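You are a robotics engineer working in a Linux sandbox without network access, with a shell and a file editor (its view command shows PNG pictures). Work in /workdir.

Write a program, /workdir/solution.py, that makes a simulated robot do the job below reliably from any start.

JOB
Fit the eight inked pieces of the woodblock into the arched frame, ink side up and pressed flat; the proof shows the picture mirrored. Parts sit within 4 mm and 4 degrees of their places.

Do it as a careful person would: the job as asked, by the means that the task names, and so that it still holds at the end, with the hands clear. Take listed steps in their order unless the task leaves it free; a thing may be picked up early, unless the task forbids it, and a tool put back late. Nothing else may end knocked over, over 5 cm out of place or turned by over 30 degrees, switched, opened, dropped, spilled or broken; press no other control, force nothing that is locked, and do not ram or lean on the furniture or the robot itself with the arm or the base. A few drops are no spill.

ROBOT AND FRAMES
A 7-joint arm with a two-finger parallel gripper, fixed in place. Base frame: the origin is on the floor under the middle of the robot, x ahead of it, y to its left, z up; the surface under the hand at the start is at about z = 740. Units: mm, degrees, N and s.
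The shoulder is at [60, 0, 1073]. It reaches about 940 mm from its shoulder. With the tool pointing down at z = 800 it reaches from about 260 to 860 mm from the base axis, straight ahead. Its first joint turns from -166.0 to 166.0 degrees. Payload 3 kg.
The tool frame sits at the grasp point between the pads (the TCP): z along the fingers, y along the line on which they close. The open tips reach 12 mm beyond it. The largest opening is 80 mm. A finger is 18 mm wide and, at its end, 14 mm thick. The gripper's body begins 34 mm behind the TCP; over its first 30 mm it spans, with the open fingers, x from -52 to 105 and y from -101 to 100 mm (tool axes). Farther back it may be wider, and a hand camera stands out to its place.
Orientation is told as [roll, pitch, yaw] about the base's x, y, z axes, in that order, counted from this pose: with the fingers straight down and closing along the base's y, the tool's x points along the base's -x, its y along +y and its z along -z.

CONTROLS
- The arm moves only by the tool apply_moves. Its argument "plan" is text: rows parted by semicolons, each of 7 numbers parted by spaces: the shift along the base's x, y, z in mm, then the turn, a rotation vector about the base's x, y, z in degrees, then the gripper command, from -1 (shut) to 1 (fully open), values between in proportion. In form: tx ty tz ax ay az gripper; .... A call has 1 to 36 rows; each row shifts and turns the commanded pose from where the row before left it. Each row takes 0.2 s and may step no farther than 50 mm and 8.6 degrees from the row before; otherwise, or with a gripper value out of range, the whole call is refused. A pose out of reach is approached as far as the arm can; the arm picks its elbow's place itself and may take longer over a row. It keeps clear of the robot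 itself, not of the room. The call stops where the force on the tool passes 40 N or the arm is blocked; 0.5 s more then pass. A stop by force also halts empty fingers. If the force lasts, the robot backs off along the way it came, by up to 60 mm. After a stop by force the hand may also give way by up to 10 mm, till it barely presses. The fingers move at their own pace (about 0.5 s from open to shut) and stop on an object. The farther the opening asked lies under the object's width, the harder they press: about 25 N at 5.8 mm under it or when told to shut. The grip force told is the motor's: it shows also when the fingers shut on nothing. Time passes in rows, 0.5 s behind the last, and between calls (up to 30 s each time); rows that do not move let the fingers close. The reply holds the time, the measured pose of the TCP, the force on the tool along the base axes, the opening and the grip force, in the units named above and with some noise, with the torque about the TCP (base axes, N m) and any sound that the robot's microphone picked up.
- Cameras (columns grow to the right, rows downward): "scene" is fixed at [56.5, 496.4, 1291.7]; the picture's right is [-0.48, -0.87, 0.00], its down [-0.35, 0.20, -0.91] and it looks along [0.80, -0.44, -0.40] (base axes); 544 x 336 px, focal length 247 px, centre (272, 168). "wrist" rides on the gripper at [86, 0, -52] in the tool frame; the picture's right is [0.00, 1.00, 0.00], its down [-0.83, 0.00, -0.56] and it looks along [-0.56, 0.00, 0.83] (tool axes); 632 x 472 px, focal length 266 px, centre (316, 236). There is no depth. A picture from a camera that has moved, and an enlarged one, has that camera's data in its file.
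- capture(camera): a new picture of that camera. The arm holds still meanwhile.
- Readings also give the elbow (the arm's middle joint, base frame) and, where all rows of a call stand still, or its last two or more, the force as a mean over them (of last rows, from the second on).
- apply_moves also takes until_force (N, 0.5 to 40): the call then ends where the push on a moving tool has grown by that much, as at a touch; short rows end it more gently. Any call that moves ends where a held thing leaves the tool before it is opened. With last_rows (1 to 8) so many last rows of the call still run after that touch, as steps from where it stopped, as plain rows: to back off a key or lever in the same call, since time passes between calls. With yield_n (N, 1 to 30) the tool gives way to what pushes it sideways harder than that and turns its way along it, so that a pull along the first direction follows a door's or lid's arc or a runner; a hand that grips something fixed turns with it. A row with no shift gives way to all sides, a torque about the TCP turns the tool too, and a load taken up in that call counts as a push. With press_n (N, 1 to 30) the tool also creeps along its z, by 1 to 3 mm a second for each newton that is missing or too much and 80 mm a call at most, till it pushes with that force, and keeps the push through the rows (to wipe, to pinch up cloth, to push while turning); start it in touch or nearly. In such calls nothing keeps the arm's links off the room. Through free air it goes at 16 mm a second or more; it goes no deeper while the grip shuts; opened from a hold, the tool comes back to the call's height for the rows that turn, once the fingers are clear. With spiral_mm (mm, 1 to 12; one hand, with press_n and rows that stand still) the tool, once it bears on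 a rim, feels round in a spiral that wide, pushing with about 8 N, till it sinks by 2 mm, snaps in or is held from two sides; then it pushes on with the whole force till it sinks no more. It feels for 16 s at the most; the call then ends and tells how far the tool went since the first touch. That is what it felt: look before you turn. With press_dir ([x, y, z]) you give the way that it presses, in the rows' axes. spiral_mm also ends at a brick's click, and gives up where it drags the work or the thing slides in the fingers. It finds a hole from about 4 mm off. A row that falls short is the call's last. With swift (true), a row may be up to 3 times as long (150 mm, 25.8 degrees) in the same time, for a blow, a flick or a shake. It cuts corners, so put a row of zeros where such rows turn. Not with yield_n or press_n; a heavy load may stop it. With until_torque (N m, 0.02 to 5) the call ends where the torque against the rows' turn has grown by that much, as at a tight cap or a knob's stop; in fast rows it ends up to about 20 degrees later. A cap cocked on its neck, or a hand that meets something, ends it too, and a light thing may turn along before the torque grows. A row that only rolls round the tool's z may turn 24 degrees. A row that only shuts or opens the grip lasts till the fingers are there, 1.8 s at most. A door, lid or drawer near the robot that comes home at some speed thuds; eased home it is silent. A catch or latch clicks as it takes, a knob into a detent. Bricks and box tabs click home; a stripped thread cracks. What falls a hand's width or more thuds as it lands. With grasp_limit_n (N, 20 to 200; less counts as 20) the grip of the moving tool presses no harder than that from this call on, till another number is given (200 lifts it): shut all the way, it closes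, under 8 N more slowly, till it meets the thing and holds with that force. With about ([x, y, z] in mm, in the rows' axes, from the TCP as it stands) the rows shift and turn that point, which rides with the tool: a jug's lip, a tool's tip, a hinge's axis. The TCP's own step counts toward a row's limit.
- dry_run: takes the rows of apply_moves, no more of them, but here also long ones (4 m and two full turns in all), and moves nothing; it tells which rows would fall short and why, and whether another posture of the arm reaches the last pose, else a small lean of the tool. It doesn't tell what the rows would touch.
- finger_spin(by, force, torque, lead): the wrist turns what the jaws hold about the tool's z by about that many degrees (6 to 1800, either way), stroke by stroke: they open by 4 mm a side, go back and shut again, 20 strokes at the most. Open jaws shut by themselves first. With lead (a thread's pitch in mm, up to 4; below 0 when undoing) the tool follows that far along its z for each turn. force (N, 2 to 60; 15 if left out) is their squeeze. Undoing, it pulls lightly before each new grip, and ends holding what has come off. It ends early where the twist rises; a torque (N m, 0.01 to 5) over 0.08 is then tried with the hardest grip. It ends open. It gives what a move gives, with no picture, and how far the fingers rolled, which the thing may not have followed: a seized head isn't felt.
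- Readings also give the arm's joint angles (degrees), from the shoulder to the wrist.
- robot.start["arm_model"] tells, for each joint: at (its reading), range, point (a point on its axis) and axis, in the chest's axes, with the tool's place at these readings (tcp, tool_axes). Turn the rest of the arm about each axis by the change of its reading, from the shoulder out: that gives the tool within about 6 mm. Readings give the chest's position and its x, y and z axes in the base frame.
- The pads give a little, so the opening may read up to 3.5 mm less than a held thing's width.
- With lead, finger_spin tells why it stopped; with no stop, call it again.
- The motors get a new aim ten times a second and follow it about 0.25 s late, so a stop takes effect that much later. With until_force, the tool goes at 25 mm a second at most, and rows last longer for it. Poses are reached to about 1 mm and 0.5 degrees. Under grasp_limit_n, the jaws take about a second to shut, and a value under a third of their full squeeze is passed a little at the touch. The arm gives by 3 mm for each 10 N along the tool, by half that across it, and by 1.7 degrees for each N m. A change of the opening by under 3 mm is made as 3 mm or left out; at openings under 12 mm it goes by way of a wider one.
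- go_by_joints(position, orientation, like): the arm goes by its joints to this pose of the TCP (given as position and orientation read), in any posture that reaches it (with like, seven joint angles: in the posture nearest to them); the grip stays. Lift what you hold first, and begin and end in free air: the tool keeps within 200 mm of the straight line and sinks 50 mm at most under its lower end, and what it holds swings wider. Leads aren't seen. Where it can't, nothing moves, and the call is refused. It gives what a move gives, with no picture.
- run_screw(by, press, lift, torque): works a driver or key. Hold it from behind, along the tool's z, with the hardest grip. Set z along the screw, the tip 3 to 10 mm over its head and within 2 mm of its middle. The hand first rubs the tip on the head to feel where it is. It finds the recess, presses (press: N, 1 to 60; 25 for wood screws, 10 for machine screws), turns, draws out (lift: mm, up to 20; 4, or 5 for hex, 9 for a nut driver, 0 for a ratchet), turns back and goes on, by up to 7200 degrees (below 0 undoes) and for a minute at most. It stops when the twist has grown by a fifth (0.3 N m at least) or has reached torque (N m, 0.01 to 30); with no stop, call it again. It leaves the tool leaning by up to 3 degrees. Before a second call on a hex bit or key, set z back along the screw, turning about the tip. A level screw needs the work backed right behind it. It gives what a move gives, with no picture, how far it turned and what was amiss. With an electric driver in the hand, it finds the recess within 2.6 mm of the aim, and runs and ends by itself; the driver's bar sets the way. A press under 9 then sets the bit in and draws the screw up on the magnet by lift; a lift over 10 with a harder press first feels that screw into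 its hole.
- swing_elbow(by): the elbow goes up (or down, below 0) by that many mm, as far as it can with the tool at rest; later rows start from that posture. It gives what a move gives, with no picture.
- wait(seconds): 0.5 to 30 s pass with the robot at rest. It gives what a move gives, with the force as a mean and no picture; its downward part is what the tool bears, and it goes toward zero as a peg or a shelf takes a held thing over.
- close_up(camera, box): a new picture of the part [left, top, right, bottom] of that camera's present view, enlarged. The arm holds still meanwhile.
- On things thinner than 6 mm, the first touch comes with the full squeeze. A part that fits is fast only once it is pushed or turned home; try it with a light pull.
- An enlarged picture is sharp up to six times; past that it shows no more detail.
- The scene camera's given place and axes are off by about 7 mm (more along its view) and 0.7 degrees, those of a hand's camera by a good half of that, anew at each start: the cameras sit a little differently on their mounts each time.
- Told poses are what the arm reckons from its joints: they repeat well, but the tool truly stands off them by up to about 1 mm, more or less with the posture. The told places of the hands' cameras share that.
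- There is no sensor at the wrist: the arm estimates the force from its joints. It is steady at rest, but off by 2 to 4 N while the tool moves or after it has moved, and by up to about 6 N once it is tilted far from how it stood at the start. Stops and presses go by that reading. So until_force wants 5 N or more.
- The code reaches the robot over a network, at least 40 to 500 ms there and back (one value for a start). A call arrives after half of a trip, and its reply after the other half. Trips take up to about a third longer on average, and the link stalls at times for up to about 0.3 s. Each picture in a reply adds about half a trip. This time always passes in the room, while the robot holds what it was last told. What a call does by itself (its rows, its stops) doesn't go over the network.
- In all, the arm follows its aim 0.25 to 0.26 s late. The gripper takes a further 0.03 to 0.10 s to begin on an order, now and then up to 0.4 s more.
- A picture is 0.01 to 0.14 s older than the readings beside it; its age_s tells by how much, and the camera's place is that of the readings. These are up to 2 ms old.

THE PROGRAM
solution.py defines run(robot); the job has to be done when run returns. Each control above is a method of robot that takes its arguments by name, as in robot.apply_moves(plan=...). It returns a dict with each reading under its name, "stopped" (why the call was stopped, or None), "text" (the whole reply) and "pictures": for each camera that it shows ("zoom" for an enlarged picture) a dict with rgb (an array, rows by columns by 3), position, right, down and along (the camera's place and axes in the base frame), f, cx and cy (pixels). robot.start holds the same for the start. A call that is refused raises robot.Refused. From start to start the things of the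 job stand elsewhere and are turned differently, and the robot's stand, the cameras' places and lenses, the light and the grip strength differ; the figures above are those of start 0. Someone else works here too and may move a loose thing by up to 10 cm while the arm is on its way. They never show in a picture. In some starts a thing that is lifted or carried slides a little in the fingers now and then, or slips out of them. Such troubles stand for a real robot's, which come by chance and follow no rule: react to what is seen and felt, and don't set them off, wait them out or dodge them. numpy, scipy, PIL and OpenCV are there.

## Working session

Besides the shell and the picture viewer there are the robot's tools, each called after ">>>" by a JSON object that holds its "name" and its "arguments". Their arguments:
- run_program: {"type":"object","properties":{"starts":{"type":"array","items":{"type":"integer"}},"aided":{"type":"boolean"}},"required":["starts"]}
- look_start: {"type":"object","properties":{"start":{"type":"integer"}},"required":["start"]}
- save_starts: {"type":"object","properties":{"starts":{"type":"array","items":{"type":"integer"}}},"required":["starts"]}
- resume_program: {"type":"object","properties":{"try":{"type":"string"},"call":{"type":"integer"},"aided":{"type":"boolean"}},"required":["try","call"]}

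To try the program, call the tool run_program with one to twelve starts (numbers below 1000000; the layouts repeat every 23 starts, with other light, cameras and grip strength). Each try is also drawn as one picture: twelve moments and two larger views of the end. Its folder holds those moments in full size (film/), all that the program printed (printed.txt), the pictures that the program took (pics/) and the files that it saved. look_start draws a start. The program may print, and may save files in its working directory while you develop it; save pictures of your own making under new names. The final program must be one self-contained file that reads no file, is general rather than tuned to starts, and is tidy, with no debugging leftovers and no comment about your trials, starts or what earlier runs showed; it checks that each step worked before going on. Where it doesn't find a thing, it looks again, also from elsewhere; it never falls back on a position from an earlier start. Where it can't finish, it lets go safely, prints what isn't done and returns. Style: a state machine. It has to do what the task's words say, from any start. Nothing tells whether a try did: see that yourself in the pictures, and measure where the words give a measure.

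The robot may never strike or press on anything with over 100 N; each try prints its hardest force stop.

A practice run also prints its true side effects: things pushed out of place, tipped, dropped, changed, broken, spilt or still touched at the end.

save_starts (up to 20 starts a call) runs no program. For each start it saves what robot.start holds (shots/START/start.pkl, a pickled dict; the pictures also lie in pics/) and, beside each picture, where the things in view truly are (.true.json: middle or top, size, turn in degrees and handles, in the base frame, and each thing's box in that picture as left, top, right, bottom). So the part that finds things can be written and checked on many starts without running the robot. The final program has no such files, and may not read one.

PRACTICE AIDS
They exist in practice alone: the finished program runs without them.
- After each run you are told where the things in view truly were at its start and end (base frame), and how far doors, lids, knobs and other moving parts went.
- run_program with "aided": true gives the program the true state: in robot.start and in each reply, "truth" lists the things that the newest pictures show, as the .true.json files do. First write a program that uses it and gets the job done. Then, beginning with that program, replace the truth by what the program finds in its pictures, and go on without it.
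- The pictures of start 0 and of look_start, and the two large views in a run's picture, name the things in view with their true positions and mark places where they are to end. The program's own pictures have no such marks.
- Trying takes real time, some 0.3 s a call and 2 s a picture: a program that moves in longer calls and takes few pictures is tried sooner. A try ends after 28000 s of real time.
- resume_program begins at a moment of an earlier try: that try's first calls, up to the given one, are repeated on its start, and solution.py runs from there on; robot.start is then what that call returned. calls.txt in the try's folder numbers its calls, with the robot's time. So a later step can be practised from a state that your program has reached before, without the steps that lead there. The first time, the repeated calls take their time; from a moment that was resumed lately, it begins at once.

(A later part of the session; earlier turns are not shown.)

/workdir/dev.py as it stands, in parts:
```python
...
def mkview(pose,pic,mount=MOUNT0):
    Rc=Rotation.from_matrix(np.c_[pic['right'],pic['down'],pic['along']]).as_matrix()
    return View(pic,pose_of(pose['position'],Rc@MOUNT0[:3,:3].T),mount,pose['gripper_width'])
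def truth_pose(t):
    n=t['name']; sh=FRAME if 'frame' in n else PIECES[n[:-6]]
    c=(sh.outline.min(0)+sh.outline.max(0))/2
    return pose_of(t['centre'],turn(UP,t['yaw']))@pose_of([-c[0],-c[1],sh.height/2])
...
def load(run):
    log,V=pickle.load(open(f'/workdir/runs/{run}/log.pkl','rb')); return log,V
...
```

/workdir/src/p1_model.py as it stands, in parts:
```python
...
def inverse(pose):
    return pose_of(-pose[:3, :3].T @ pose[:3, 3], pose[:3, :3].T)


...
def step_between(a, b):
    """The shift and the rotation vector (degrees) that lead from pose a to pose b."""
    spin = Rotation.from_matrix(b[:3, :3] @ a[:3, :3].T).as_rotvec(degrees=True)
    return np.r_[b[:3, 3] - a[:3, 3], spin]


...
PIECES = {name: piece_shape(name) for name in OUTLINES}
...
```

>>> {"name": "run_program", "arguments": {"starts": [2,3,6,8,9,10,12,13,14,15,20,22], "aided": true}}

```text
start 2: the program ran to its end; ended at 428 s after 237 calls; force stops 0; side effects: none; picture: runs/012_start2/film.png
truly, at the start (base frame, mm): arched block frame middle [568.0, 50.0, 762.0], turned -90.0 degrees; street piece middle [452.0, 305.0, 761.0], turned 126.0 degrees; gabled house piece middle [553.0, 458.0, 757.0], turned -66.0 degrees; stepped house piece middle [726.0, -255.0, 763.0], turned -141.0 degrees; low house piece middle [730.0, 18.0, 763.0], turned -135.0 degrees; tree piece middle [425.0, 15.0, 751.0], turned -18.0 degrees; sun piece middle [459.0, -291.0, 760.0], turned -173.0 degrees; day sky piece middle [657.0, 276.0, 763.0], turned -53.0 degrees; evening sky piece middle [699.0, -75.0, 763.0], turned -91.0 degrees; inking board middle [625.0, 50.0, 746.0], turned -90.0 degrees
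truly, at the end (base frame, mm): arched block frame middle [568.0, 50.0, 762.0], turned -90.0 degrees; street piece middle [512.0, 50.0, 772.0], turned -90.0 degrees; gabled house piece middle [556.0, 126.0, 772.0], turned -90.0 degrees; stepped house piece middle [558.0, 79.0, 772.0], turned -90.0 degrees; low house piece middle [548.0, 30.0, 772.0], turned -90.0 degrees; tree piece middle [559.0, -23.0, 772.0], turned -90.0 degrees; sun piece middle [594.0, 31.0, 772.0], turned -89.0 degrees; day sky piece middle [607.0, 90.0, 772.0], turned -90.0 degrees; evening sky piece middle [609.0, -10.0, 772.0], turned -90.0 degrees; inking board middle [625.0, 50.0, 746.0], turned -90.0 degrees; yellow t-shirt middle [948.0, -80.0, 762.0], its own corners (two of the hem, then the upper outer ends) [[999.0, -57.0, 743.0], [944.0, -86.0, 742.0], [916.0, -18.0, 741.0], [992.0, -195.0, 741.0]], the middle of its top edge [903.0, -115.0, 742.0], 22% lying open; woodcut proof middle [959.0, 250.0, 860.0], turned -93.0 degrees
seated 8 pics 67 real 464

start 3: the program ran to its end; ended at 520 s after 272 calls; force stops 1, the hardest at 40 N; side effects: none; picture: runs/012_start3/film.png
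truly, at the start (base frame, mm): arched block frame middle [621.0, 55.0, 762.0], turned -90.0 degrees; street piece middle [497.0, 347.0, 760.0], turned 43.0 degrees; gabled house piece middle [644.0, 391.0, 763.0], turned -172.0 degrees; stepped house piece middle [754.0, -252.0, 763.0], turned 171.0 degrees; low house piece middle [781.0, 153.0, 763.0], turned -21.0 degrees; tree piece middle [491.0, -186.0, 758.0], turned -71.0 degrees; sun piece middle [740.0, -354.0, 751.0], turned -59.0 degrees; day sky piece middle [774.0, 303.0, 763.0], turned 149.0 degrees; evening sky piece middle [827.0, -55.0, 763.0], turned -140.0 degrees; inking board middle [678.0, 55.0, 746.0], turned -90.0 degrees
truly, at the end (base frame, mm): arched block frame middle [621.0, 55.0, 762.0], turned -90.0 degrees; street piece middle [564.0, 56.0, 772.0], turned -90.0 degrees; gabled house piece middle [609.0, 132.0, 772.0], turned -90.0 degrees; stepped house piece middle [612.0, 85.0, 772.0], turned -90.0 degrees; low house piece middle [601.0, 35.0, 772.0], turned -91.0 degrees; tree piece middle [612.0, -18.0, 772.0], turned -90.0 degrees; sun piece middle [646.0, 35.0, 772.0], turned -90.0 degrees; day sky piece middle [660.0, 95.0, 772.0], turned -90.0 degrees; evening sky piece middle [662.0, -5.0, 772.0], turned -90.0 degrees; inking board middle [678.0, 55.0, 746.0], turned -90.0 degrees; yellow t-shirt middle [998.0, -80.0, 762.0], its own corners (two of the hem, then the upper outer ends) [[1049.0, -57.0, 743.0], [994.0, -86.0, 742.0], [966.0, -18.0, 741.0], [1042.0, -195.0, 741.0]], the middle of its top edge [953.0, -115.0, 742.0], 22% lying open; woodcut proof middle [1035.0, 223.0, 860.0], turned -96.0 degrees
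seated 8 pics 94 real 572 close_in:step>approach approach:step>find_pieces

start 6: the program ran to its end; ended at 470 s after 239 calls; force stops 0; side effects: none; picture: runs/012_start6/film.png
truly, at the start (base frame, mm): arched block frame middle [560.0, 105.0, 762.0], turned -91.0 degrees; street piece middle [493.0, 360.0, 763.0], turned 87.0 degrees; gabled house piece middle [612.0, 431.0, 763.0], turned 0.0 degrees; stepped house piece middle [619.0, -194.0, 763.0], turned -174.0 degrees; low house piece middle [713.0, 145.0, 763.0], turned 84.0 degrees; tree piece middle [449.0, -99.0, 760.0], turned -170.0 degrees; sun piece middle [545.0, -171.0, 763.0], turned 172.0 degrees; day sky piece middle [687.0, 353.0, 763.0], turned 81.0 degrees; evening sky piece middle [705.0, 16.0, 763.0], turned 81.0 degrees
truly, at the end (base frame, mm): arched block frame middle [561.0, 105.0, 762.0], turned -91.0 degrees; street piece middle [504.0, 105.0, 772.0], turned -91.0 degrees; gabled house piece middle [549.0, 181.0, 772.0], turned -91.0 degrees; stepped house piece middle [551.0, 134.0, 772.0], turned -90.0 degrees; low house piece middle [541.0, 85.0, 772.0], turned -92.0 degrees; tree piece middle [551.0, 31.0, 772.0], turned -91.0 degrees; sun piece middle [586.0, 84.0, 772.0], turned -92.0 degrees; day sky piece middle [600.0, 144.0, 772.0], turned -91.0 degrees; evening sky piece middle [601.0, 43.0, 772.0], turned -91.0 degrees; inking board middle [618.0, 104.0, 746.0], turned -91.0 degrees; yellow t-shirt middle [948.0, -30.0, 762.0], its own corners (two of the hem, then the upper outer ends) [[999.0, -7.0, 743.0], [944.0, -36.0, 742.0], [916.0, 32.0, 741.0], [992.0, -145.0, 741.0]], the middle of its top edge [903.0, -65.0,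 742.0], 22% lying open; woodcut proof middle [983.0, 277.0, 860.0], turned -87.0 degrees
seated 8 pics 65 real 513

start 8: the program ran to its end; ended at 448 s after 245 calls; force stops 0; side effects: none; picture: runs/012_start8/film.png
truly, at the start (base frame, mm): arched block frame middle [568.0, 100.0, 762.0], turned -90.0 degrees; street piece middle [443.0, 350.0, 758.0], turned 76.0 degrees; gabled house piece middle [568.0, 466.0, 763.0], turned -49.0 degrees; stepped house piece middle [622.0, -217.0, 763.0], turned -43.0 degrees; low house piece middle [588.0, 274.0, 763.0], turned -112.0 degrees; tree piece middle [492.0, -78.0, 763.0], turned -87.0 degrees; sun piece middle [721.0, -162.0, 763.0], turned -40.0 degrees; day sky piece middle [691.0, 350.0, 763.0], turned 82.0 degrees; evening sky piece middle [766.0, 158.0, 763.0], turned -165.0 degrees; inking board middle [625.0, 100.0, 746.0], turned -90.0 degrees
truly, at the end (base frame, mm): arched block frame middle [568.0, 100.0, 762.0], turned -90.0 degrees; street piece middle [511.0, 100.0, 772.0], turned -90.0 degrees; gabled house piece middle [556.0, 176.0, 772.0], turned -90.0 degrees; stepped house piece middle [557.0, 129.0, 772.0], turned -90.0 degrees; low house piece middle [549.0, 80.0, 772.0], turned -90.0 degrees; tree piece middle [560.0, 28.0, 772.0], turned -90.0 degrees; sun piece middle [594.0, 80.0, 772.0], turned -90.0 degrees; day sky piece middle [608.0, 140.0, 772.0], turned -90.0 degrees; evening sky piece middle [609.0, 41.0, 772.0], turned -90.0 degrees; inking board middle [625.0, 100.0, 746.0], turned -90.0 degrees; woodcut proof middle [962.0, 274.0, 860.0], turned -87.0 degrees; yellow t-shirt middle [948.0, -30.0, 762.0], its own corners (two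 of the hem, then the upper outer ends) [[999.0, -7.0, 743.0], [944.0, -36.0, 742.0], [916.0, 32.0, 741.0], [992.0, -145.0, 741.0]], the middle of its top edge [903.0, -65.0, 742.0], 22% lying open
seated 8 pics 68 real 495 press:day >check choose:day >nudge nudge:day >check

start 9: the program ran to its end; ended at 485 s after 237 calls; force stops 0; side effects: none; picture: runs/012_start9/film.png
truly, at the start (base frame, mm): arched block frame middle [562.0, -28.0, 762.0], turned -91.0 degrees; street piece middle [450.0, 246.0, 751.0], turned -90.0 degrees; gabled house piece middle [683.0, 334.0, 763.0], turned -96.0 degrees; stepped house piece middle [744.0, -321.0, 763.0], turned -162.0 degrees; low house piece middle [757.0, 25.0, 763.0], turned -140.0 degrees; tree piece middle [503.0, -246.0, 763.0], turned -138.0 degrees; sun piece middle [416.0, -349.0, 751.0], turned 153.0 degrees; day sky piece middle [694.0, 198.0, 763.0], turned 57.0 degrees; evening sky piece middle [711.0, -155.0, 763.0], turned 118.0 degrees; inking board middle [619.0, -29.0, 746.0], turned -91.0 degrees
truly, at the end (base frame, mm): arched block frame middle [562.0, -28.0, 762.0], turned -91.0 degrees; street piece middle [506.0, -26.0, 772.0], turned -91.0 degrees; gabled house piece middle [551.0, 48.0, 772.0], turned -91.0 degrees; stepped house piece middle [552.0, 2.0, 772.0], turned -91.0 degrees; low house piece middle [542.0, -47.0, 772.0], turned -90.0 degrees; tree piece middle [553.0, -101.0, 772.0], turned -91.0 degrees; sun piece middle [587.0, -48.0, 772.0], turned -91.0 degrees; day sky piece middle [602.0, 12.0, 772.0], turned -91.0 degrees; evening sky piece middle [602.0, -89.0, 772.0], turned -91.0 degrees; inking board middle [619.0, -29.0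, 746.0], turned -91.0 degrees; woodcut proof middle [951.0, 150.0, 860.0], turned -91.0 degrees; yellow t-shirt middle [948.0, -180.0, 762.0], its own corners (two of the hem, then the upper outer ends) [[999.0, -157.0, 743.0], [944.0, -186.0, 742.0], [916.0, -118.0, 741.0], [992.0, -295.0, 741.0]], the middle of its top edge [903.0, -215.0, 742.0], 22% lying open
seated 8 pics 68 real 533

start 10: the program ran to its end; ended at 501 s after 257 calls; force stops 0; side effects: none; picture: runs/012_start10/film.png
truly, at the start (base frame, mm): arched block frame middle [619.0, 36.0, 762.0], turned -90.0 degrees; street piece middle [526.0, 334.0, 763.0], turned 8.0 degrees; gabled house piece middle [652.0, 431.0, 759.0], turned -80.0 degrees; stepped house piece middle [699.0, -321.0, 763.0], turned 74.0 degrees; low house piece middle [792.0, 167.0, 763.0], turned 91.0 degrees; tree piece middle [460.0, -88.0, 751.0], turned 73.0 degrees; sun piece middle [471.0, -237.0, 751.0], turned 128.0 degrees; day sky piece middle [743.0, 286.0, 763.0], turned 82.0 degrees; evening sky piece middle [798.0, 76.0, 763.0], turned -180.0 degrees
truly, at the end (base frame, mm): arched block frame middle [620.0, 36.0, 762.0], turned -90.0 degrees; street piece middle [564.0, 36.0, 772.0], turned -90.0 degrees; gabled house piece middle [609.0, 113.0, 772.0], turned -90.0 degrees; stepped house piece middle [610.0, 65.0, 772.0], turned -91.0 degrees; low house piece middle [600.0, 16.0, 772.0], turned -90.0 degrees; tree piece middle [611.0, -37.0, 772.0], turned -90.0 degrees; sun piece middle [645.0, 15.0, 772.0], turned -90.0 degrees; day sky piece middle [659.0, 76.0, 772.0], turned -90.0 degrees; evening sky piece middle [661.0, -24.0, 772.0], turned -90.0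 degrees; inking board middle [677.0, 36.0, 746.0], turned -90.0 degrees; yellow t-shirt middle [998.0, -80.0, 762.0], its own corners (two of the hem, then the upper outer ends) [[1049.0, -57.0, 743.0], [994.0, -86.0, 742.0], [966.0, -18.0, 741.0], [1042.0, -195.0, 741.0]], the middle of its top edge [953.0, -115.0, 742.0], 22% lying open; woodcut proof middle [975.0, 318.0, 860.0], turned -88.0 degrees
seated 8 pics 81 real 558 close_in:step>approach approach:step>find_pieces

start 12: the program ran to its end; ended at 713 s after 331 calls; force stops 0; side effects: none; picture: runs/012_start12/film.png
truly, at the start (base frame, mm): arched block frame middle [568.0, 50.0, 762.0], turned -90.0 degrees; street piece middle [497.0, 305.0, 763.0], turned 88.0 degrees; gabled house piece middle [587.0, 334.0, 763.0], turned -176.0 degrees; stepped house piece middle [580.0, -210.0, 763.0], turned 127.0 degrees; low house piece middle [587.0, 217.0, 763.0], turned -108.0 degrees; tree piece middle [427.0, -45.0, 751.0], turned 95.0 degrees; sun piece middle [489.0, -303.0, 763.0], turned 175.0 degrees; day sky piece middle [727.0, 289.0, 763.0], turned 29.0 degrees; evening sky piece middle [758.0, 7.0, 763.0], turned 38.0 degrees; inking board middle [625.0, 50.0, 746.0], turned -90.0 degrees
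truly, at the end (base frame, mm): arched block frame middle [568.0, 50.0, 762.0], turned -90.0 degrees; street piece middle [511.0, 50.0, 772.0], turned -90.0 degrees; gabled house piece middle [556.0, 125.0, 772.0], turned -90.0 degrees; stepped house piece middle [558.0, 79.0, 772.0], turned -89.0 degrees; low house piece middle [549.0, 30.0, 772.0], turned -90.0 degrees; tree piece middle [560.0, -23.0, 772.0], turned -90.0 degrees; sun piece middle [594.0, 30.0, 772.0], turned -90.0 degrees; day sky piece middle [607.0, 90.0, 772.0], turned -90.0 degrees; evening sky piece middle [610.0, -10.0, 772.0], turned -90.0 degrees; inking board middle [625.0, 50.0, 746.0], turned -90.0 degrees; yellow t-shirt middle [948.0, -80.0, 762.0], its own corners (two of the hem, then the upper outer ends) [[999.0, -57.0, 743.0], [944.0, -86.0, 742.0], [916.0, -18.0, 741.0], [992.0, -195.0, 741.0]], the middle of its top edge [903.0, -115.0, 742.0], 22% lying open; woodcut proof middle [961.0, 256.0, 860.0], turned -91.0 degrees
seated 8 pics 120 real 736 carry:stre!slip recover:stre>find_pieces take:stre>set_aside set_aside:stre>push_over push_over:stre>find_pieces take:tree!slip recover:tree>find_pieces press:step>check

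start 13: the program ran to its end; ended at 498 s after 256 calls; force stops 0; side effects: none; picture: runs/012_start13/film.png
truly, at the start (base frame, mm): arched block frame middle [568.0, -100.0, 762.0], turned -90.0 degrees; street piece middle [497.0, 155.0, 763.0], turned 88.0 degrees; gabled house piece middle [584.0, 292.0, 760.0], turned 161.0 degrees; stepped house piece middle [773.0, -338.0, 763.0], turned -140.0 degrees; low house piece middle [583.0, 95.0, 763.0], turned -78.0 degrees; tree piece middle [421.0, -120.0, 751.0], turned 8.0 degrees; sun piece middle [507.0, -486.0, 761.0], turned -161.0 degrees; day sky piece middle [691.0, 150.0, 763.0], turned 82.0 degrees; evening sky piece middle [728.0, -73.0, 763.0], turned -37.0 degrees
truly, at the end (base frame, mm): arched block frame middle [568.0, -100.0, 762.0], turned -90.0 degrees; street piece middle [512.0, -100.0, 772.0], turned -90.0 degrees; gabled house piece middle [556.0, -24.0, 772.0], turned -90.0 degrees; stepped house piece middle [558.0, -71.0, 772.0], turned -91.0 degrees; low house piece middle [549.0, -120.0, 772.0], turned -90.0 degrees; tree piece middle [560.0, -173.0, 772.0], turned -90.0 degrees; sun piece middle [593.0, -121.0, 772.0], turned -90.0 degrees; day sky piece middle [607.0, -60.0, 772.0], turned -90.0 degrees; evening sky piece middle [609.0, -161.0, 772.0], turned -90.0 degrees; inking board middle [625.0, -100.0, 746.0], turned -90.0 degrees; yellow t-shirt middle [948.0, -230.0, 762.0], its own corners (two of the hem, then the upper outer ends) [[999.0, -207.0, 743.0], [944.0, -236.0, 742.0], [916.0, -168.0, 741.0], [992.0, -345.0, 741.0]], the middle of its top edge [903.0, -265.0, 742.0], 22% lying open; woodcut proof middle [963.0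, 79.0, 860.0], turned -104.0 degrees
seated 8 pics 77 real 547

start 14: the program ran to its end; ended at 476 s after 257 calls; force stops 0; side effects: none; picture: runs/012_start14/film.png
truly, at the start (base frame, mm): arched block frame middle [618.0, 0.0, 762.0], turned -90.0 degrees; street piece middle [547.0, 255.0, 763.0], turned 88.0 degrees; gabled house piece middle [627.0, 315.0, 763.0], turned -172.0 degrees; stepped house piece middle [490.0, -288.0, 751.0], turned -177.0 degrees; low house piece middle [633.0, 195.0, 763.0], turned -78.0 degrees; tree piece middle [509.0, -196.0, 761.0], turned -99.0 degrees; sun piece middle [641.0, -375.0, 763.0], turned -69.0 degrees; day sky piece middle [768.0, 241.0, 763.0], turned -125.0 degrees; evening sky piece middle [792.0, -195.0, 763.0], turned 123.0 degrees
truly, at the end (base frame, mm): arched block frame middle [618.0, 0.0, 762.0], turned -90.0 degrees; street piece middle [562.0, 0.0, 772.0], turned -90.0 degrees; gabled house piece middle [606.0, 76.0, 772.0], turned -90.0 degrees; stepped house piece middle [608.0, 29.0, 772.0], turned -90.0 degrees; low house piece middle [598.0, -20.0, 772.0], turned -90.0 degrees; tree piece middle [610.0, -73.0, 772.0], turned -90.0 degrees; sun piece middle [644.0, -21.0, 772.0], turned -90.0 degrees; day sky piece middle [657.0, 40.0, 772.0], turned -90.0 degrees; evening sky piece middle [659.0, -60.0, 772.0], turned -90.0 degrees; inking board middle [675.0, 0.0, 746.0], turned -90.0 degrees; yellow t-shirt middle [998.0, -130.0, 762.0], its own corners (two of the hem, then the upper outer ends) [[1049.0, -107.0, 743.0], [994.0, -136.0, 742.0], [966.0, -68.0, 741.0], [1042.0, -245.0, 741.0]], the middle of its top edge [953.0, -165.0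, 742.0], 22% lying open; woodcut proof middle [996.0, 240.0, 860.0], turned -76.0 degrees
seated 8 pics 81 real 507 approach:low >find_pieces

start 15: the program ran to its end; ended at 669 s after 322 calls; force stops 0; side effects: none; picture: runs/012_start15/film.png
truly, at the start (base frame, mm): arched block frame middle [622.0, 14.0, 762.0], turned -90.0 degrees; street piece middle [451.0, 276.0, 751.0], turned 57.0 degrees; gabled house piece middle [685.0, 388.0, 763.0], turned 23.0 degrees; stepped house piece middle [753.0, -286.0, 763.0], turned 148.0 degrees; low house piece middle [776.0, 65.0, 763.0], turned -110.0 degrees; tree piece middle [519.0, -173.0, 761.0], turned 180.0 degrees; sun piece middle [629.0, -350.0, 763.0], turned 91.0 degrees; day sky piece middle [763.0, 235.0, 763.0], turned -45.0 degrees; evening sky piece middle [800.0, -134.0, 763.0], turned -57.0 degrees
truly, at the end (base frame, mm): arched block frame middle [623.0, 14.0, 762.0], turned -90.0 degrees; street piece middle [566.0, 14.0, 772.0], turned -89.0 degrees; gabled house piece middle [610.0, 90.0, 772.0], turned -89.0 degrees; stepped house piece middle [612.0, 43.0, 772.0], turned -89.0 degrees; low house piece middle [604.0, -6.0, 772.0], turned -90.0 degrees; tree piece middle [614.0, -59.0, 772.0], turned -90.0 degrees; sun piece middle [649.0, -6.0, 772.0], turned -89.0 degrees; day sky piece middle [661.0, 55.0, 772.0], turned -89.0 degrees; evening sky piece middle [664.0, -45.0, 772.0], turned -89.0 degrees; inking board middle [680.0, 14.0, 746.0], turned -90.0 degrees; woodcut proof middle [1009.0, 191.0, 860.0], turned -69.0 degrees; yellow t-shirt middle [998.0, -130.0, 762.0], its own corners (two of the hem, then the upper outer ends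) [[1049.0, -107.0, 743.0], [994.0, -136.0, 742.0], [966.0, -68.0, 741.0], [1042.0, -245.0, 741.0]], the middle of its top edge [953.0, -165.0, 742.0], 22% lying open
seated 8 pics 108 real 695 carry:tree!slip recover:tree>find_pieces lower:tree>align take:low !slip recover:low >find_pieces carry:sun!slip recover:sun>find_pieces

start 20: the program ran to its end; ended at 458 s after 255 calls; force stops 1, the hardest at 40 N; side effects: none; picture: runs/012_start20/film.png
truly, at the start (base frame, mm): arched block frame middle [568.0, 200.0, 762.0], turned -90.0 degrees; street piece middle [473.0, 531.0, 763.0], turned 66.0 degrees; gabled house piece middle [581.0, 463.0, 763.0], turned 18.0 degrees; stepped house piece middle [591.0, -92.0, 763.0], turned 100.0 degrees; low house piece middle [754.0, 204.0, 763.0], turned -2.0 degrees; tree piece middle [417.0, 283.0, 751.0], turned 35.0 degrees; sun piece middle [437.0, -88.0, 751.0], turned -44.0 degrees; day sky piece middle [713.0, 426.0, 763.0], turned -126.0 degrees; evening sky piece middle [787.0, 106.0, 761.0], turned -43.0 degrees
truly, at the end (base frame, mm): arched block frame middle [568.0, 200.0, 762.0], turned -90.0 degrees; street piece middle [512.0, 201.0, 772.0], turned -90.0 degrees; gabled house piece middle [556.0, 276.0, 772.0], turned -90.0 degrees; stepped house piece middle [558.0, 229.0, 772.0], turned -91.0 degrees; low house piece middle [549.0, 180.0, 772.0], turned -90.0 degrees; tree piece middle [560.0, 127.0, 772.0], turned -90.0 degrees; sun piece middle [593.0, 180.0, 772.0], turned -90.0 degrees; day sky piece middle [608.0, 239.0, 772.0], turned -90.0 degrees; evening sky piece middle [609.0, 140.0, 772.0], turned -90.0 degrees; inking board middle [625.0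, 200.0, 746.0], turned -90.0 degrees; yellow t-shirt middle [948.0, 70.0, 762.0], its own corners (two of the hem, then the upper outer ends) [[999.0, 93.0, 743.0], [944.0, 64.0, 742.0], [916.0, 132.0, 741.0], [992.0, -45.0, 741.0]], the middle of its top edge [903.0, 35.0, 742.0], 22% lying open
seated 8 pics 82 real 505

start 22: the program ran to its end; ended at 502 s after 279 calls; force stops 0; side effects: none; picture: runs/012_start22/film.png
truly, at the start (base frame, mm): arched block frame middle [575.0, 66.0, 762.0], turned -89.0 degrees; street piece middle [477.0, 379.0, 763.0], turned -112.0 degrees; gabled house piece middle [572.0, 414.0, 763.0], turned -180.0 degrees; stepped house piece middle [717.0, -259.0, 763.0], turned -68.0 degrees; low house piece middle [704.0, 147.0, 763.0], turned -8.0 degrees; tree piece middle [407.0, 30.0, 751.0], turned 31.0 degrees; sun piece middle [661.0, -346.0, 751.0], turned 32.0 degrees; day sky piece middle [711.0, 293.0, 763.0], turned -67.0 degrees; evening sky piece middle [608.0, -162.0, 763.0], turned 24.0 degrees; inking board middle [632.0, 67.0, 746.0], turned -89.0 degrees
truly, at the end (base frame, mm): arched block frame middle [575.0, 66.0, 762.0], turned -89.0 degrees; street piece middle [518.0, 65.0, 772.0], turned -89.0 degrees; gabled house piece middle [562.0, 141.0, 772.0], turned -89.0 degrees; stepped house piece middle [564.0, 95.0, 772.0], turned -89.0 degrees; low house piece middle [555.0, 46.0, 772.0], turned -89.0 degrees; tree piece middle [568.0, -8.0, 772.0], turned -88.0 degrees; sun piece middle [600.0, 46.0, 772.0], turned -89.0 degrees; day sky piece middle [613.0, 107.0, 772.0], turned -89.0 degrees; evening sky piece middle [618.0, 7.0, 772.0], turned -89.0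 degrees; inking board middle [632.0, 67.0, 746.0], turned -89.0 degrees; yellow t-shirt middle [948.0, -80.0, 762.0], its own corners (two of the hem, then the upper outer ends) [[999.0, -57.0, 743.0], [944.0, -86.0, 742.0], [916.0, -18.0, 741.0], [992.0, -195.0, 741.0]], the middle of its top edge [903.0, -115.0, 742.0], 22% lying open
seated 8 pics 88 real 560
```

```bash
cd /workdir && grep -B3 -A3 'limit at 40' runs/012_start3/trace.txt runs/012_start20/trace.txt | cut -c1-260; grep -A12 'let_go day' runs/012_start8/trace.txt | cut -c1-420; grep 'press_n' runs/012_start2/trace.txt | cut -c1-150| head -5
```

```text
runs/012_start3/trace.txt-[460] let_go evening sky -> check
runs/012_start3/trace.txt-[462] check evening sky -> choose #86(fram 0.88/0.77)(even 0.98/0.88 i0.93)(day  0.89/0.83 i0.88)(low  0.77/0.99 i0.76)(step 0.92/0.93 i0.89)(tree 0.66/0.89 i0.80)(gabl 0.88/0.88 i0.71)(stre 0.90/0.86 i0.79) fr [620.45,55.53,-90.45] o
runs/012_start3/trace.txt-     mv 29 [0.,0.,-29.] {'until_force': 7.0} -> [664.7, -7.9, 794.9] F [0.7, -0.6, -1.7] w 0.0 stopped in row 28: the force on the tool changed by as much as was ask 
runs/012_start3/trace.txt:     mv 4 [0.,0.,0.] {'press_n': 18.0} -> [664.7, -8.0, 794.9] F [-0.6, -0.1, -2.1] w 0.0 stopped in row 3: the force on the tool passed its limit at 40 N (the  
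runs/012_start3/trace.txt-[474] press evening sky -> choose
runs/012_start3/trace.txt-[477] approach sun -> close_in #87(sun 0.93/0.99) piece [741.53,-352.22,762.1] tilt 0 r 767 grasp [0.,4.07,3.] hd 0 lean 0 roll 0 w 42 c -0.9
runs/012_start3/trace.txt-[479] close_in sun -> take #88(sun 0.92/0.94)
--
runs/012_start20/trace.txt-[4] find_frame None -> feel_floor #0(fram 0.99/1.00) frame [560.,201.26,772.06] mount [86.6,-0.5,-50.4]
runs/012_start20/trace.txt:     mv 36 [0.,0.,-36.] {'until_force': 7.0} -> [560.2, 201.5, 773.7] F [0.4, -0.1, -0.2] w 0.0 stopped in row 32: the force on the tool passed its limit at 40 N (the 
runs/012_start20/trace.txt-[17] feel_floor None -> calibrate frame [560.,201.26,772.3] mount [86.6,-0.5,-50.4]
runs/012_start20/trace.txt-[31] calibrate None -> find_pieces #1(fram 0.94/0.97) #2(fram 0.97/1.00) #3(fram 0.90/1.00) #4(fram 0.96/1.00) frame [567.92,200.58,772.3] mount [81.57,-0.62,-51.81]
runs/012_start20/trace.txt-[87] find_pieces None -> choose #5 #6(stre 0.98/1.00) #7(tree 0.99/0.99) #8(step 0.98/0.97) #9(low  0.98/0.99) #10(day  0.92/0.70) #11(sun 0.99/1.00) #12 #13 #14(gabl 1.00/0.99) #15 #16(even 0.94/0.42) #17(even 0.22/0.38) #18 #19(eve
[302] let_go day sky -> check
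[306] check day sky -> choose #52(fram 0.89/0.76)(day  0.84/0.76 i0.86)(low  0.75/0.99 i0.72)(step 0.95/0.88 i0.86)(tree 0.94/0.91 i0.79)(gabl 0.74/0.82 i0.70)(stre 0.90/0.84 i0.78) fr [567.79,99.88,-90.] off st[-0.,-0.6,-0.] ga[-0.3,-0.,-0.4] tr[-0.3,-0.3,0.1] st[0.1,-1.3,0.2] lo[0.2,0.2,0.2] da[0.5,-1.2,-1.1]
     mv 29 [0.,0.,-29.] {'until_force': 7.0} -> [610.1, 144.2, 795.3] F [-0.1, -1.1, 1.8] w 0.0 stopped in row 27: the force on the tool changed by as much as was ask 
     mv 4 [0.,0.,0.] {'press_n': 18.0} -> [610.2, 144.2, 795.2] F [-6.4, -2.3, 17.1] w 0.0  
     mv 29 [0.,0.,-29.] {'until_force': 7.0} -> [619.1, 106.0, 795.2] F [0.7, -1.4, 0.7] w 0.0 stopped in row 29: the force on the tool changed by as much as was ask 
     mv 4 [0.,0.,0.] {'press_n': 18.0} -> [619.2, 106.0, 795.1] F [-6.6, -3.0, 18.9] w 0.0  
     mv 29 [0.,0.,-29.] {'until_force': 7.0} -> [600.9, 180.9, 795.2] F [-0.5, 0.0, 0.1] w 0.0 stopped in row 28: the force on the tool changed by as much as was ask 
     mv 4 [0.,0.,0.] {'press_n': 18.0} -> [601.2, 181.0, 795.1] F [-7.8, -2.4, 18.1] w 0.0  
[339] press day sky -> check
[341] check day sky -> choose #53(fram 0.89/0.76)(day  0.82/0.75 i0.86)(low  0.75/0.99 i0.73)(step 0.96/0.87 i0.85)(tree 0.94/0.91 i0.79)(gabl 0.65/0.81 i0.71)(stre 0.90/0.84 i0.78) fr [567.92,100.06,-90.06] off st[-0.,-0.6,-0.] ga[-0.3,-0.1,-0.6] tr[-0.3,-0.4,0.1] st[0.1,-1.4,0.2] lo[0.2,0.1,0.1] da[0.4,-0.9,-1.1]
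[341] choose day sky -> nudge
     mv 36 [0.,0.,-36.] {'until_force': 7.0} -> [610.5, 144.4, 795.2] F [0.4, -2.2, 1.3] w 0.0 stopped in row 26: the force on the tool changed by as much as was ask 
     mv 3 [3.25,1.3,0.] {'press_n': 7.0} -> [613.2, 145.1, 795.1] F [-3.1, -3.8, 6.3] w 0.0  
     mv 4 [0.,0.,0.] {'press_n': 18.0} -> [509.5, 45.5, 795.3] F [-4.0, -3.2, 16.8] w 0.0  
     mv 4 [0.,0.,0.] {'press_n': 18.0} -> [511.5, -25.3, 795.2] F [-3.2, -0.9, 18.2] w 0.0  
     mv 4 [0.,0.,0.] {'press_n': 18.0} -> [507.0, 114.9, 795.3] F [-5.9, -2.3, 18.0] w 0.0  
     mv 4 [0.,0.,0.] {'press_n': 18.0} -> [552.1, 126.6, 795.2] F [-4.7, -2.1, 18.2] w 0.0  
     mv 4 [0.,0.,0.] {'press_n': 18.0} -> [557.1, -22.9, 795.3] F [-4.3, 0.2, 18.4] w 0.0  
```

```bash
cd /workdir && for s in 20 22 13 12; do grep 'find_pieces' runs/012_start$s/trace.txt | head -1 | cut -c1-1200; done;  grep -A8 'let_go step' runs/012_start12/trace.txt | cut -c1-330
```

```text
[31] calibrate None -> find_pieces #1(fram 0.94/0.97) #2(fram 0.97/1.00) #3(fram 0.90/1.00) #4(fram 0.96/1.00) frame [567.92,200.58,772.3] mount [81.57,-0.62,-51.81]
[32] calibrate None -> find_pieces #1(fram 0.96/0.92) #2(fram 0.98/1.00) #3(fram 0.90/1.00) #4(fram 0.93/1.00) frame [574.58,66.1,771.7] mount [79.66,1.09,-49.88]
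[34] calibrate None -> find_pieces #1(fram 0.93/0.98) #2(fram 0.82/1.00) #3(fram 0.82/1.00) #4(fram 0.82/1.00) frame [567.95,-100.32,772.] mount [88.17,-0.52,-46.15]
[33] calibrate None -> find_pieces #1(fram 0.97/0.97) #2(fram 0.98/1.00) #3(fram 0.97/1.00) #4(fram 0.82/1.00) frame [567.89,49.87,772.1] mount [89.08,-1.97,-54.35]
[473] let_go stepped house -> check
[479] check stepped house -> choose #93(fram 0.89/0.81)(step 0.86/0.99 i0.87)(tree 0.91/0.99 i0.83)(gabl 0.72/0.88 i0.77)(stre 0.90/0.88 i0.83) fr [567.51,49.64,-89.8] off st[0.2,-0.6,-0.] ga[0.7,-0.6,0.4] tr[-0.2,-0.2,0.] st[1.8,-0.2,-0.4]
     mv 29 [0.,0.,-29.] {'until_force': 7.0} -> [555.1, 77.4, 795.0] F [-1.1, -1.2, 2.6] w 0.0 stopped in row 29: the force on the tool changed by as much as was ask 
     mv 4 [0.,0.,0.] {'press_n': 18.0} -> [555.1, 77.4, 794.9] F [-5.2, 0.0, 17.9] w 0.0  
[493] press stepped house -> check
[495] check stepped house -> choose #94(fram 0.89/0.83)(step 0.86/0.99 i0.88)(tree 0.90/0.99 i0.82)(gabl 0.72/0.88 i0.76)(stre 0.90/0.88 i0.82) fr [567.7,49.68,-89.78] off st[0.2,-0.6,-0.] ga[0.7,-0.6,0.4] tr[-0.2,-0.3,0.1] st[1.7,-0.2,-0.3]
[499] approach low house -> close_in #95(low  0.99/0.99) piece [587.18,217.42,773.73] tilt 1 r 570 grasp [0.65,-6.,3.] hd 90 lean 0 roll 0 w 51 c -0.9
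[503] close_in low house -> take #96(low  0.99/0.99)
     mv 9 [0.1,-0.2,-18.] {'until_force': 8} -> [581.4, 218.7, 776.4] F [0.6, -1.8, 2.6] w 63.0  
```

```bash
cd /workdir && for r in 011_start13 011_start16 011_start5 012_start15; do echo == $r; grep -m1 -B5 -A6 'lower [a-z ]* -> align' runs/$r/trace.txt | cut -c1-210 | sed 's/the force on the tool changed by as much as was ask//'; done
```

```text
== 011_start13
[251] carry stepped house -> align #47(step 0.99/0.77) inhand [-0.87,-0.22,0.12,0.11,0.09,0.01] w 44.5
[256] align stepped house -> align #48(step 0.98/0.77)(fram 0.81/0.65) err [-0.11,-0.94,-10.38,-0.03,-0.21,0.33] fr [567.81,-99.96,-89.69]
[256] align stepped house -> lower #49(step 0.99/0.77)(fram 0.89/0.58) err [-0.05,-0.74,0.61,0.12,0.25,-0.15] fr [568.,-100.17,-89.71]
     mv 17 [0.,0.,-16.68] {'until_force': 7} -> [554.4, -69.7, 808.0] F [1.2, 0.0, 2.3] w 44.5 stopped in row 10:  
     mv 12 [0.,0.,-11.88] {'until_force': 14} -> [554.2, -70.7, 806.8] F [1.3, -0.6, -0.1] w 44.5 stopped in row 8: e 
[262] lower stepped house -> align
[262] align stepped house -> lower #50(step 0.99/0.77)(fram 0.88/0.58) err [-0.04,-0.43,0.01,0.02,-0.03,-0.24] fr [567.98,-100.06,-89.71]
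     mv 17 [0.,0.,-17.27] {'until_force': 7} -> [554.4, -70.2, 797.1] F [1.2, 0.2, 0.4] w 44.5  
[266] lower stepped house -> let_go
[269] let_go stepped house -> check
[271] check stepped house -> choose #51(fram 0.79/0.83)(step 0.97/0.99 i0.86)(tree 0.90/1.00 i0.80)(gabl 0.79/0.89 i0.74)(stre 0.80/0.93 i0.73) fr [567.69,-100.21,-89.68] off ga[-0.1,0.4,0.2] tr[0.3,-0.4,-0.2] 
     mv 21 [0.,0.,-21.4] {'until_force': 15} -> [555.8, -71.4, 795.3] F [0.3, -0.9, 1.1] w 0.0 stopped in row 12:  
== 011_start16
[307] carry low house -> align #58(low  0.94/0.77) inhand [0.7,-0.15,-0.95,0.32,-0.21,-0.03] w 50.2
[312] align low house -> align #59(low  0.91/0.77)(fram 0.72/0.68) err [-0.34,0.02,-10.15,0.05,0.19,0.18] fr [509.17,433.67,-44.32]
[312] align low house -> lower #60(low  0.95/0.78)(fram 0.77/0.66) err [-0.74,0.01,-0.08,0.14,0.19,0.14] fr [509.16,433.89,-44.32]
     mv 15 [0.,0.,-14.92] {'until_force': 7} -> [512.4, 407.7, 806.2] F [-0.3, 0.8, -2.8] w 50.2 stopped in row 11:  
     mv 9 [0.,0.,-8.73] {'until_force': 14} -> [512.6, 407.9, 805.0] F [0.4, 0.8, -2.3] w 50.2 stopped in row 9: e 
[318] lower low house -> align
[318] align low house -> lower #61(low  0.94/0.78)(fram 0.79/0.66) err [-0.37,-0.14,-0.6,0.3,0.09,-0.03] fr [509.03,433.65,-44.21]
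     mv 15 [0.,0.,-15.39] {'until_force': 7} -> [512.1, 407.3, 797.3] F [-0.6, -0.3, -2.2] w 50.2  
[323] lower low house -> let_go
[325] let_go low house -> check
[328] check low house -> choose #62(fram 0.83/0.81)(low  0.89/1.00 i0.75)(step 0.92/0.94 i0.87)(tree 0.86/0.92 i0.83)(gabl 0.83/0.88 i0.73)(stre 0.75/0.87 i0.72) fr [509.4,433.83,-44.23] off st[-0.,0.2,-0.5] ga
     mv 21 [0.,0.,-21.4] {'until_force': 15} -> [509.7, 406.8, 795.0] F [0.2, 0.8, 0.9] w 0.0 stopped in row 14:  
== 011_start5
[411] carry gabled house -> align #101(gabl 0.99/0.74) inhand [0.13,-0.28,-0.2,0.09,0.12,0.12] w 46.5
[416] align gabled house -> align #102(gabl 1.00/0.74)(fram 0.83/0.55) err [-0.77,0.17,-10.63,0.36,-0.08,0.18] fr [626.74,-48.13,-90.37]
[416] align gabled house -> lower #103(gabl 0.99/0.74)(fram 0.94/0.48) err [0.7,0.2,0.36,0.37,-0.07,0.13] fr [627.06,-48.09,-90.4]
     mv 27 [0.,0.,-26.65] {'until_force': 7} -> [611.0, 28.3, 806.2] F [-0.4, 0.0, -1.7] w 46.5 stopped in row 13:  
     mv 20 [0.,0.,-20.04] {'until_force': 14} -> [612.5, 28.0, 796.4] F [0.6, 0.3, 1.6] w 46.7 stopped in row 17:  
[426] lower gabled house -> align
[426] align gabled house -> put_back #104(gabl 0.32/0.84) err [0.81,0.19,0.96,0.07,-0.27,0.13] fr [627.06,-48.09,-90.4]
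     mv 18 [0.,0.,-35.98] {'until_force': 6} -> [668.3, 265.4, 790.5] F [0.6, 0.3, -0.1] w 46.5 stopped in row 5: e 
[434] put_back gabled house -> find_pieces
[448] find_pieces gabled house -> check #105 #106(gabl 0.97/1.00) #107(low  0.94/1.00) #108(day  0.93/0.98) #109(even 0.91/0.93) #110 #111(tree 0.92/1.00) #112(step 1.00/0.66) #113(sun 0.98/0.99)
[457] check gabled house -> choose #114(fram 0.88/0.91)(stre 0.81/1.00 i0.80) fr [626.77,-48.01,-90.23] off st[-0.2,0.7,0.]
[461] approach gabled house -> close_in #115(gabl 0.99/1.00) piece [667.24,261.07,773.67] tilt 0 r 661 grasp [-0.25,-6.,3.] hd 90 lean 0 roll 0 w 47 c -1.9
== 012_start15
[304] carry tree -> align #57(tree 0.95/0.65) inhand [-0.17,-0.13,-0.3,0.06,0.42,0.03] w 52.5
[310] align tree -> align #58(tree 0.91/0.65)(fram 0.90/0.51) err [-0.52,0.05,-10.19,0.21,0.08,-0.02] fr [622.04,14.18,-89.16]
[310] align tree -> lower #59(tree 0.96/0.65)(fram 0.88/0.45) err [-0.33,0.06,-0.13,-0.35,0.48,0.1] fr [622.15,14.16,-89.26]
     mv 27 [0.,0.,-27.13] {'until_force': 7} -> [611.9, -59.9, 791.9] F [-1.0, -0.8, 1.6] w 52.1 stopped in row 25:  
     mv 6 [0.,0.,-5.83] {'until_force': 14} -> [612.1, -59.8, 791.5] F [-1.1, 0.0, -0.2] w 52.1 stopped in row 6: e 
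[320] lower tree -> align
[322] align tree -> align #60(tree 0.98/0.76)(fram 0.87/0.45) err [0.08,0.38,6.41,-0.15,0.14,-0.04] fr [621.69,13.96,-89.26]
[322] align tree -> lower #61(tree 0.96/0.76)(fram 0.91/0.48) err [-0.15,-0.26,0.12,0.35,-0.27,-0.16] fr [621.93,13.85,-89.26]
     mv 27 [0.,0.,-26.87] {'until_force': 7} -> [612.1, -58.6, 792.6] F [-2.1, -0.2, -0.3] w 52.1  
[329] lower tree -> let_go
[332] let_go tree -> check
[335] check tree -> choose #62(fram 0.95/0.77)(tree 0.90/0.99 i0.81)(gabl 0.93/0.99 i0.76)(stre 0.94/0.90 i0.75) fr [622.,13.99,-89.23] off st[-0.3,-0.2,0.1] ga[-0.,0.1,0.1] tr[-0.3,-0.7,-0.2]
```

```bash
cd /workdir && grep -A3 'nudge day sky -> check' runs/012_start8/trace.txt | head -3 | cut -c1-420; python - <<'EOF'
from dev import *
log,V=load('012_start8'); print(V[60]['truth']['tree piece'])
import collections
res=collections.defaultdict(list)
for run in sorted(glob.glob('runs/012_start*')):
    log,V=load(run[5:])
    for d in V:
        if d['state'] and d['state'][0]=='check':
            F=truth_pose(d['truth']['arched block frame']); fr=d['fits'][0]['pose']
            for n in PIECES:
                fs=[f for f in d['fits'] if f['parts'][0][0]==n]
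                if not fs: continue
                f=max(fs,key=lambda f:f['match']); T=truth_pose(d['truth'][n+' piece'])
                t=step_between(PIECES[n].home,inverse(F)@T); m=step_between(PIECES[n].home,inverse(fr)@f['pose'])
                res[n].append([f['match'],d['ink'].get(n,1),*t[[0,1,5]],*(m-t)[[0,1,5]]])
for n,a in res.items():
    a=np.array(a); print('%-14s'%n,len(a),'match,ink min',a[:,:2].min(0),'true mean',a[:,2:5].mean(0),'sd',a[:,2:5].std(0),'meas err mean',a[:,5:].mean(0),'sd',a[:,5:].std(0))
EOF
```

```text
[353] nudge day sky -> check
[355] check day sky -> choose #54(fram 0.83/0.76)(day  0.91/0.76 i0.88)(low  0.76/0.99 i0.73)(step 0.95/0.89 i0.86)(tree 0.94/0.91 i0.79)(gabl 0.60/0.88 i0.72)(stre 0.91/0.84 i0.78) fr [567.95,100.,-90.04] off st[0.,-0.6,-0.] ga[-0.4,-0.1,-0.4] tr[-0.3,-0.4,0.1] st[0.2,-1.3,0.2] lo[0.3,0.1,0.2] da[0.3,0.6,-0.1]
[359] approach evening sky -> close_in #55(even 0.95/0.98) piece [763.86,154.78,774.56] tilt 1 r 721 grasp [10.39,-8.02,3.] hd 102 lean 0 roll 0 w 56 c -0.0
{'name': 'tree piece', 'centre': [560.0, 28.0, 772.0], 'size': [53.0, 72.0, 22.0], 'yaw': -90.0, 'tilt': 0, 'foot_top_z': [761.0, 783.0]}
street         118 match,ink min [0.88 0.68] true mean [-0.15 -0.11  0.1 ] sd [0.55 0.48 0.3 ] meas err mean [ 0.02 -0.   -0.14] sd [0.39 0.37 0.31]
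gabled house   106 match,ink min [0.6  0.67] true mean [-0.05 -0.13  0.2 ] sd [0.58 0.49 0.4 ] meas err mean [ 0.1   0.13 -0.02] sd [0.42 0.44 0.51]
tree           92 match,ink min [0.55 0.77] true mean [-0.05  0.09  0.05] sd [0.46 0.54 0.23] meas err mean [-0.07 -0.17 -0.1 ] sd [0.38 0.45 0.22]
stepped house  78 match,ink min [0.86 0.81] true mean [ 0.01 -0.23 -0.04] sd [0.62 0.58 0.61] meas err mean [-0.02 -0.05 -0.13] sd [0.37 0.39 0.33]
low house      63 match,ink min [0.55 0.68] true mean [ 0.07  0.43 -0.03] sd [0.42 0.65 0.44] meas err mean [-0.3  -0.33 -0.04] sd [0.47 0.37 0.44]
day sky        51 match,ink min [0.65 0.85] true mean [ 0.06  0.   -0.  ] sd [0.52 0.73 0.28] meas err mean [ 0.2   0.05 -0.18] sd [0.46 0.5  0.3 ]
evening sky    37 match,ink min [0.9  0.88] true mean [-0.09  0.42  0.08] sd [0.67 0.4  0.36] meas err mean [ 0.16 -0.22 -0.14] sd [0.55 0.32 0.33]
sun            24 match,ink min [0.71 0.87] true mean [0.21 0.11 0.08] sd [0.6  0.5  0.49] meas err mean [ 0.05 -0.14 -0.39] sd [0.47 0.34 0.49]
```

```bash
cd /workdir && python - <<'EOF'
from dev import *
R=[]
for run in sorted(glob.glob('runs/012_start*')):
    log,V=load(run[5:]); prev=None
    for _,rows,opt,rep,n in log:
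        if prev is not None and not rep['stopped'] and not prev['stopped'] and 'press_n' not in opt:
            c=rows[:,:3].sum(0); a=np.subtract(rep['position'],prev['position'])
            for k in range(3): R.append((c[k],a[k],np.linalg.norm(c),len(rows),'until_force' in opt))
        prev=rep
R=np.array(R)
for name,sel in (('small move',R[:,2]<4),('in long move',(R[:,2]>8)&(R[:,2]<40)&(R[:,4]==0)),('feel',(R[:,2]>8)&(R[:,4]==1))):
    print(name)
    for lo,hi in ((0,.1),(.1,.3),(.3,.5),(.5,.7),(.7,.9),(.9,1.1),(1.1,1.4),(1.4,1.7),(1.7,2.3)):
        q=R[sel&(abs(R[:,0])>=lo)&(abs(R[:,0])<hi)]
        if len(q): print('  ',lo,hi,len(q),np.percentile(q[:,1]*np.where(q[:,0]<0,-1,1),(10,50,90)))
EOF
```

```text
small move
   0 0.1 1162 [-0.2  0.   0.2]
   0.1 0.3 6 [-0.1   0.5   0.85]
   0.3 0.5 7 [0.12 0.4  1.34]
   0.5 0.7 5 [0.22 0.7  0.96]
   0.7 0.9 2 [1.01 1.05 1.09]
   0.9 1.1 213 [0.9  1.2  1.78]
   1.1 1.4 1 [1.6 1.6 1.6]
   1.7 2.3 2 [2.13 2.25 2.37]
in long move
   0 0.1 715 [-0.5 -0.1  0.3]
   0.1 0.3 38 [-0.23  0.2   0.73]
   0.3 0.5 46 [-0.1   0.3   0.95]
   0.5 0.7 34 [0.1 0.7 1.1]
   0.7 0.9 17 [0.66 1.1  1.44]
   0.9 1.1 5 [0.54 1.1  1.5 ]
   1.1 1.4 1 [1.8 1.8 1.8]
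   1.4 1.7 2 [0.77 1.05 1.33]
   1.7 2.3 3 [1.8  1.8  2.28]
feel
   0 0.1 331 [-0.4  0.   0.5]
   0.1 0.3 40 [-0.51 -0.1   0.4 ]
   0.3 0.5 1 [1.1 1.1 1.1]
   0.5 0.7 1 [0.3 0.3 0.3]
   0.9 1.1 1 [0.9 0.9 0.9]
   1.7 2.3 2 [1.58 1.9  2.22]
```

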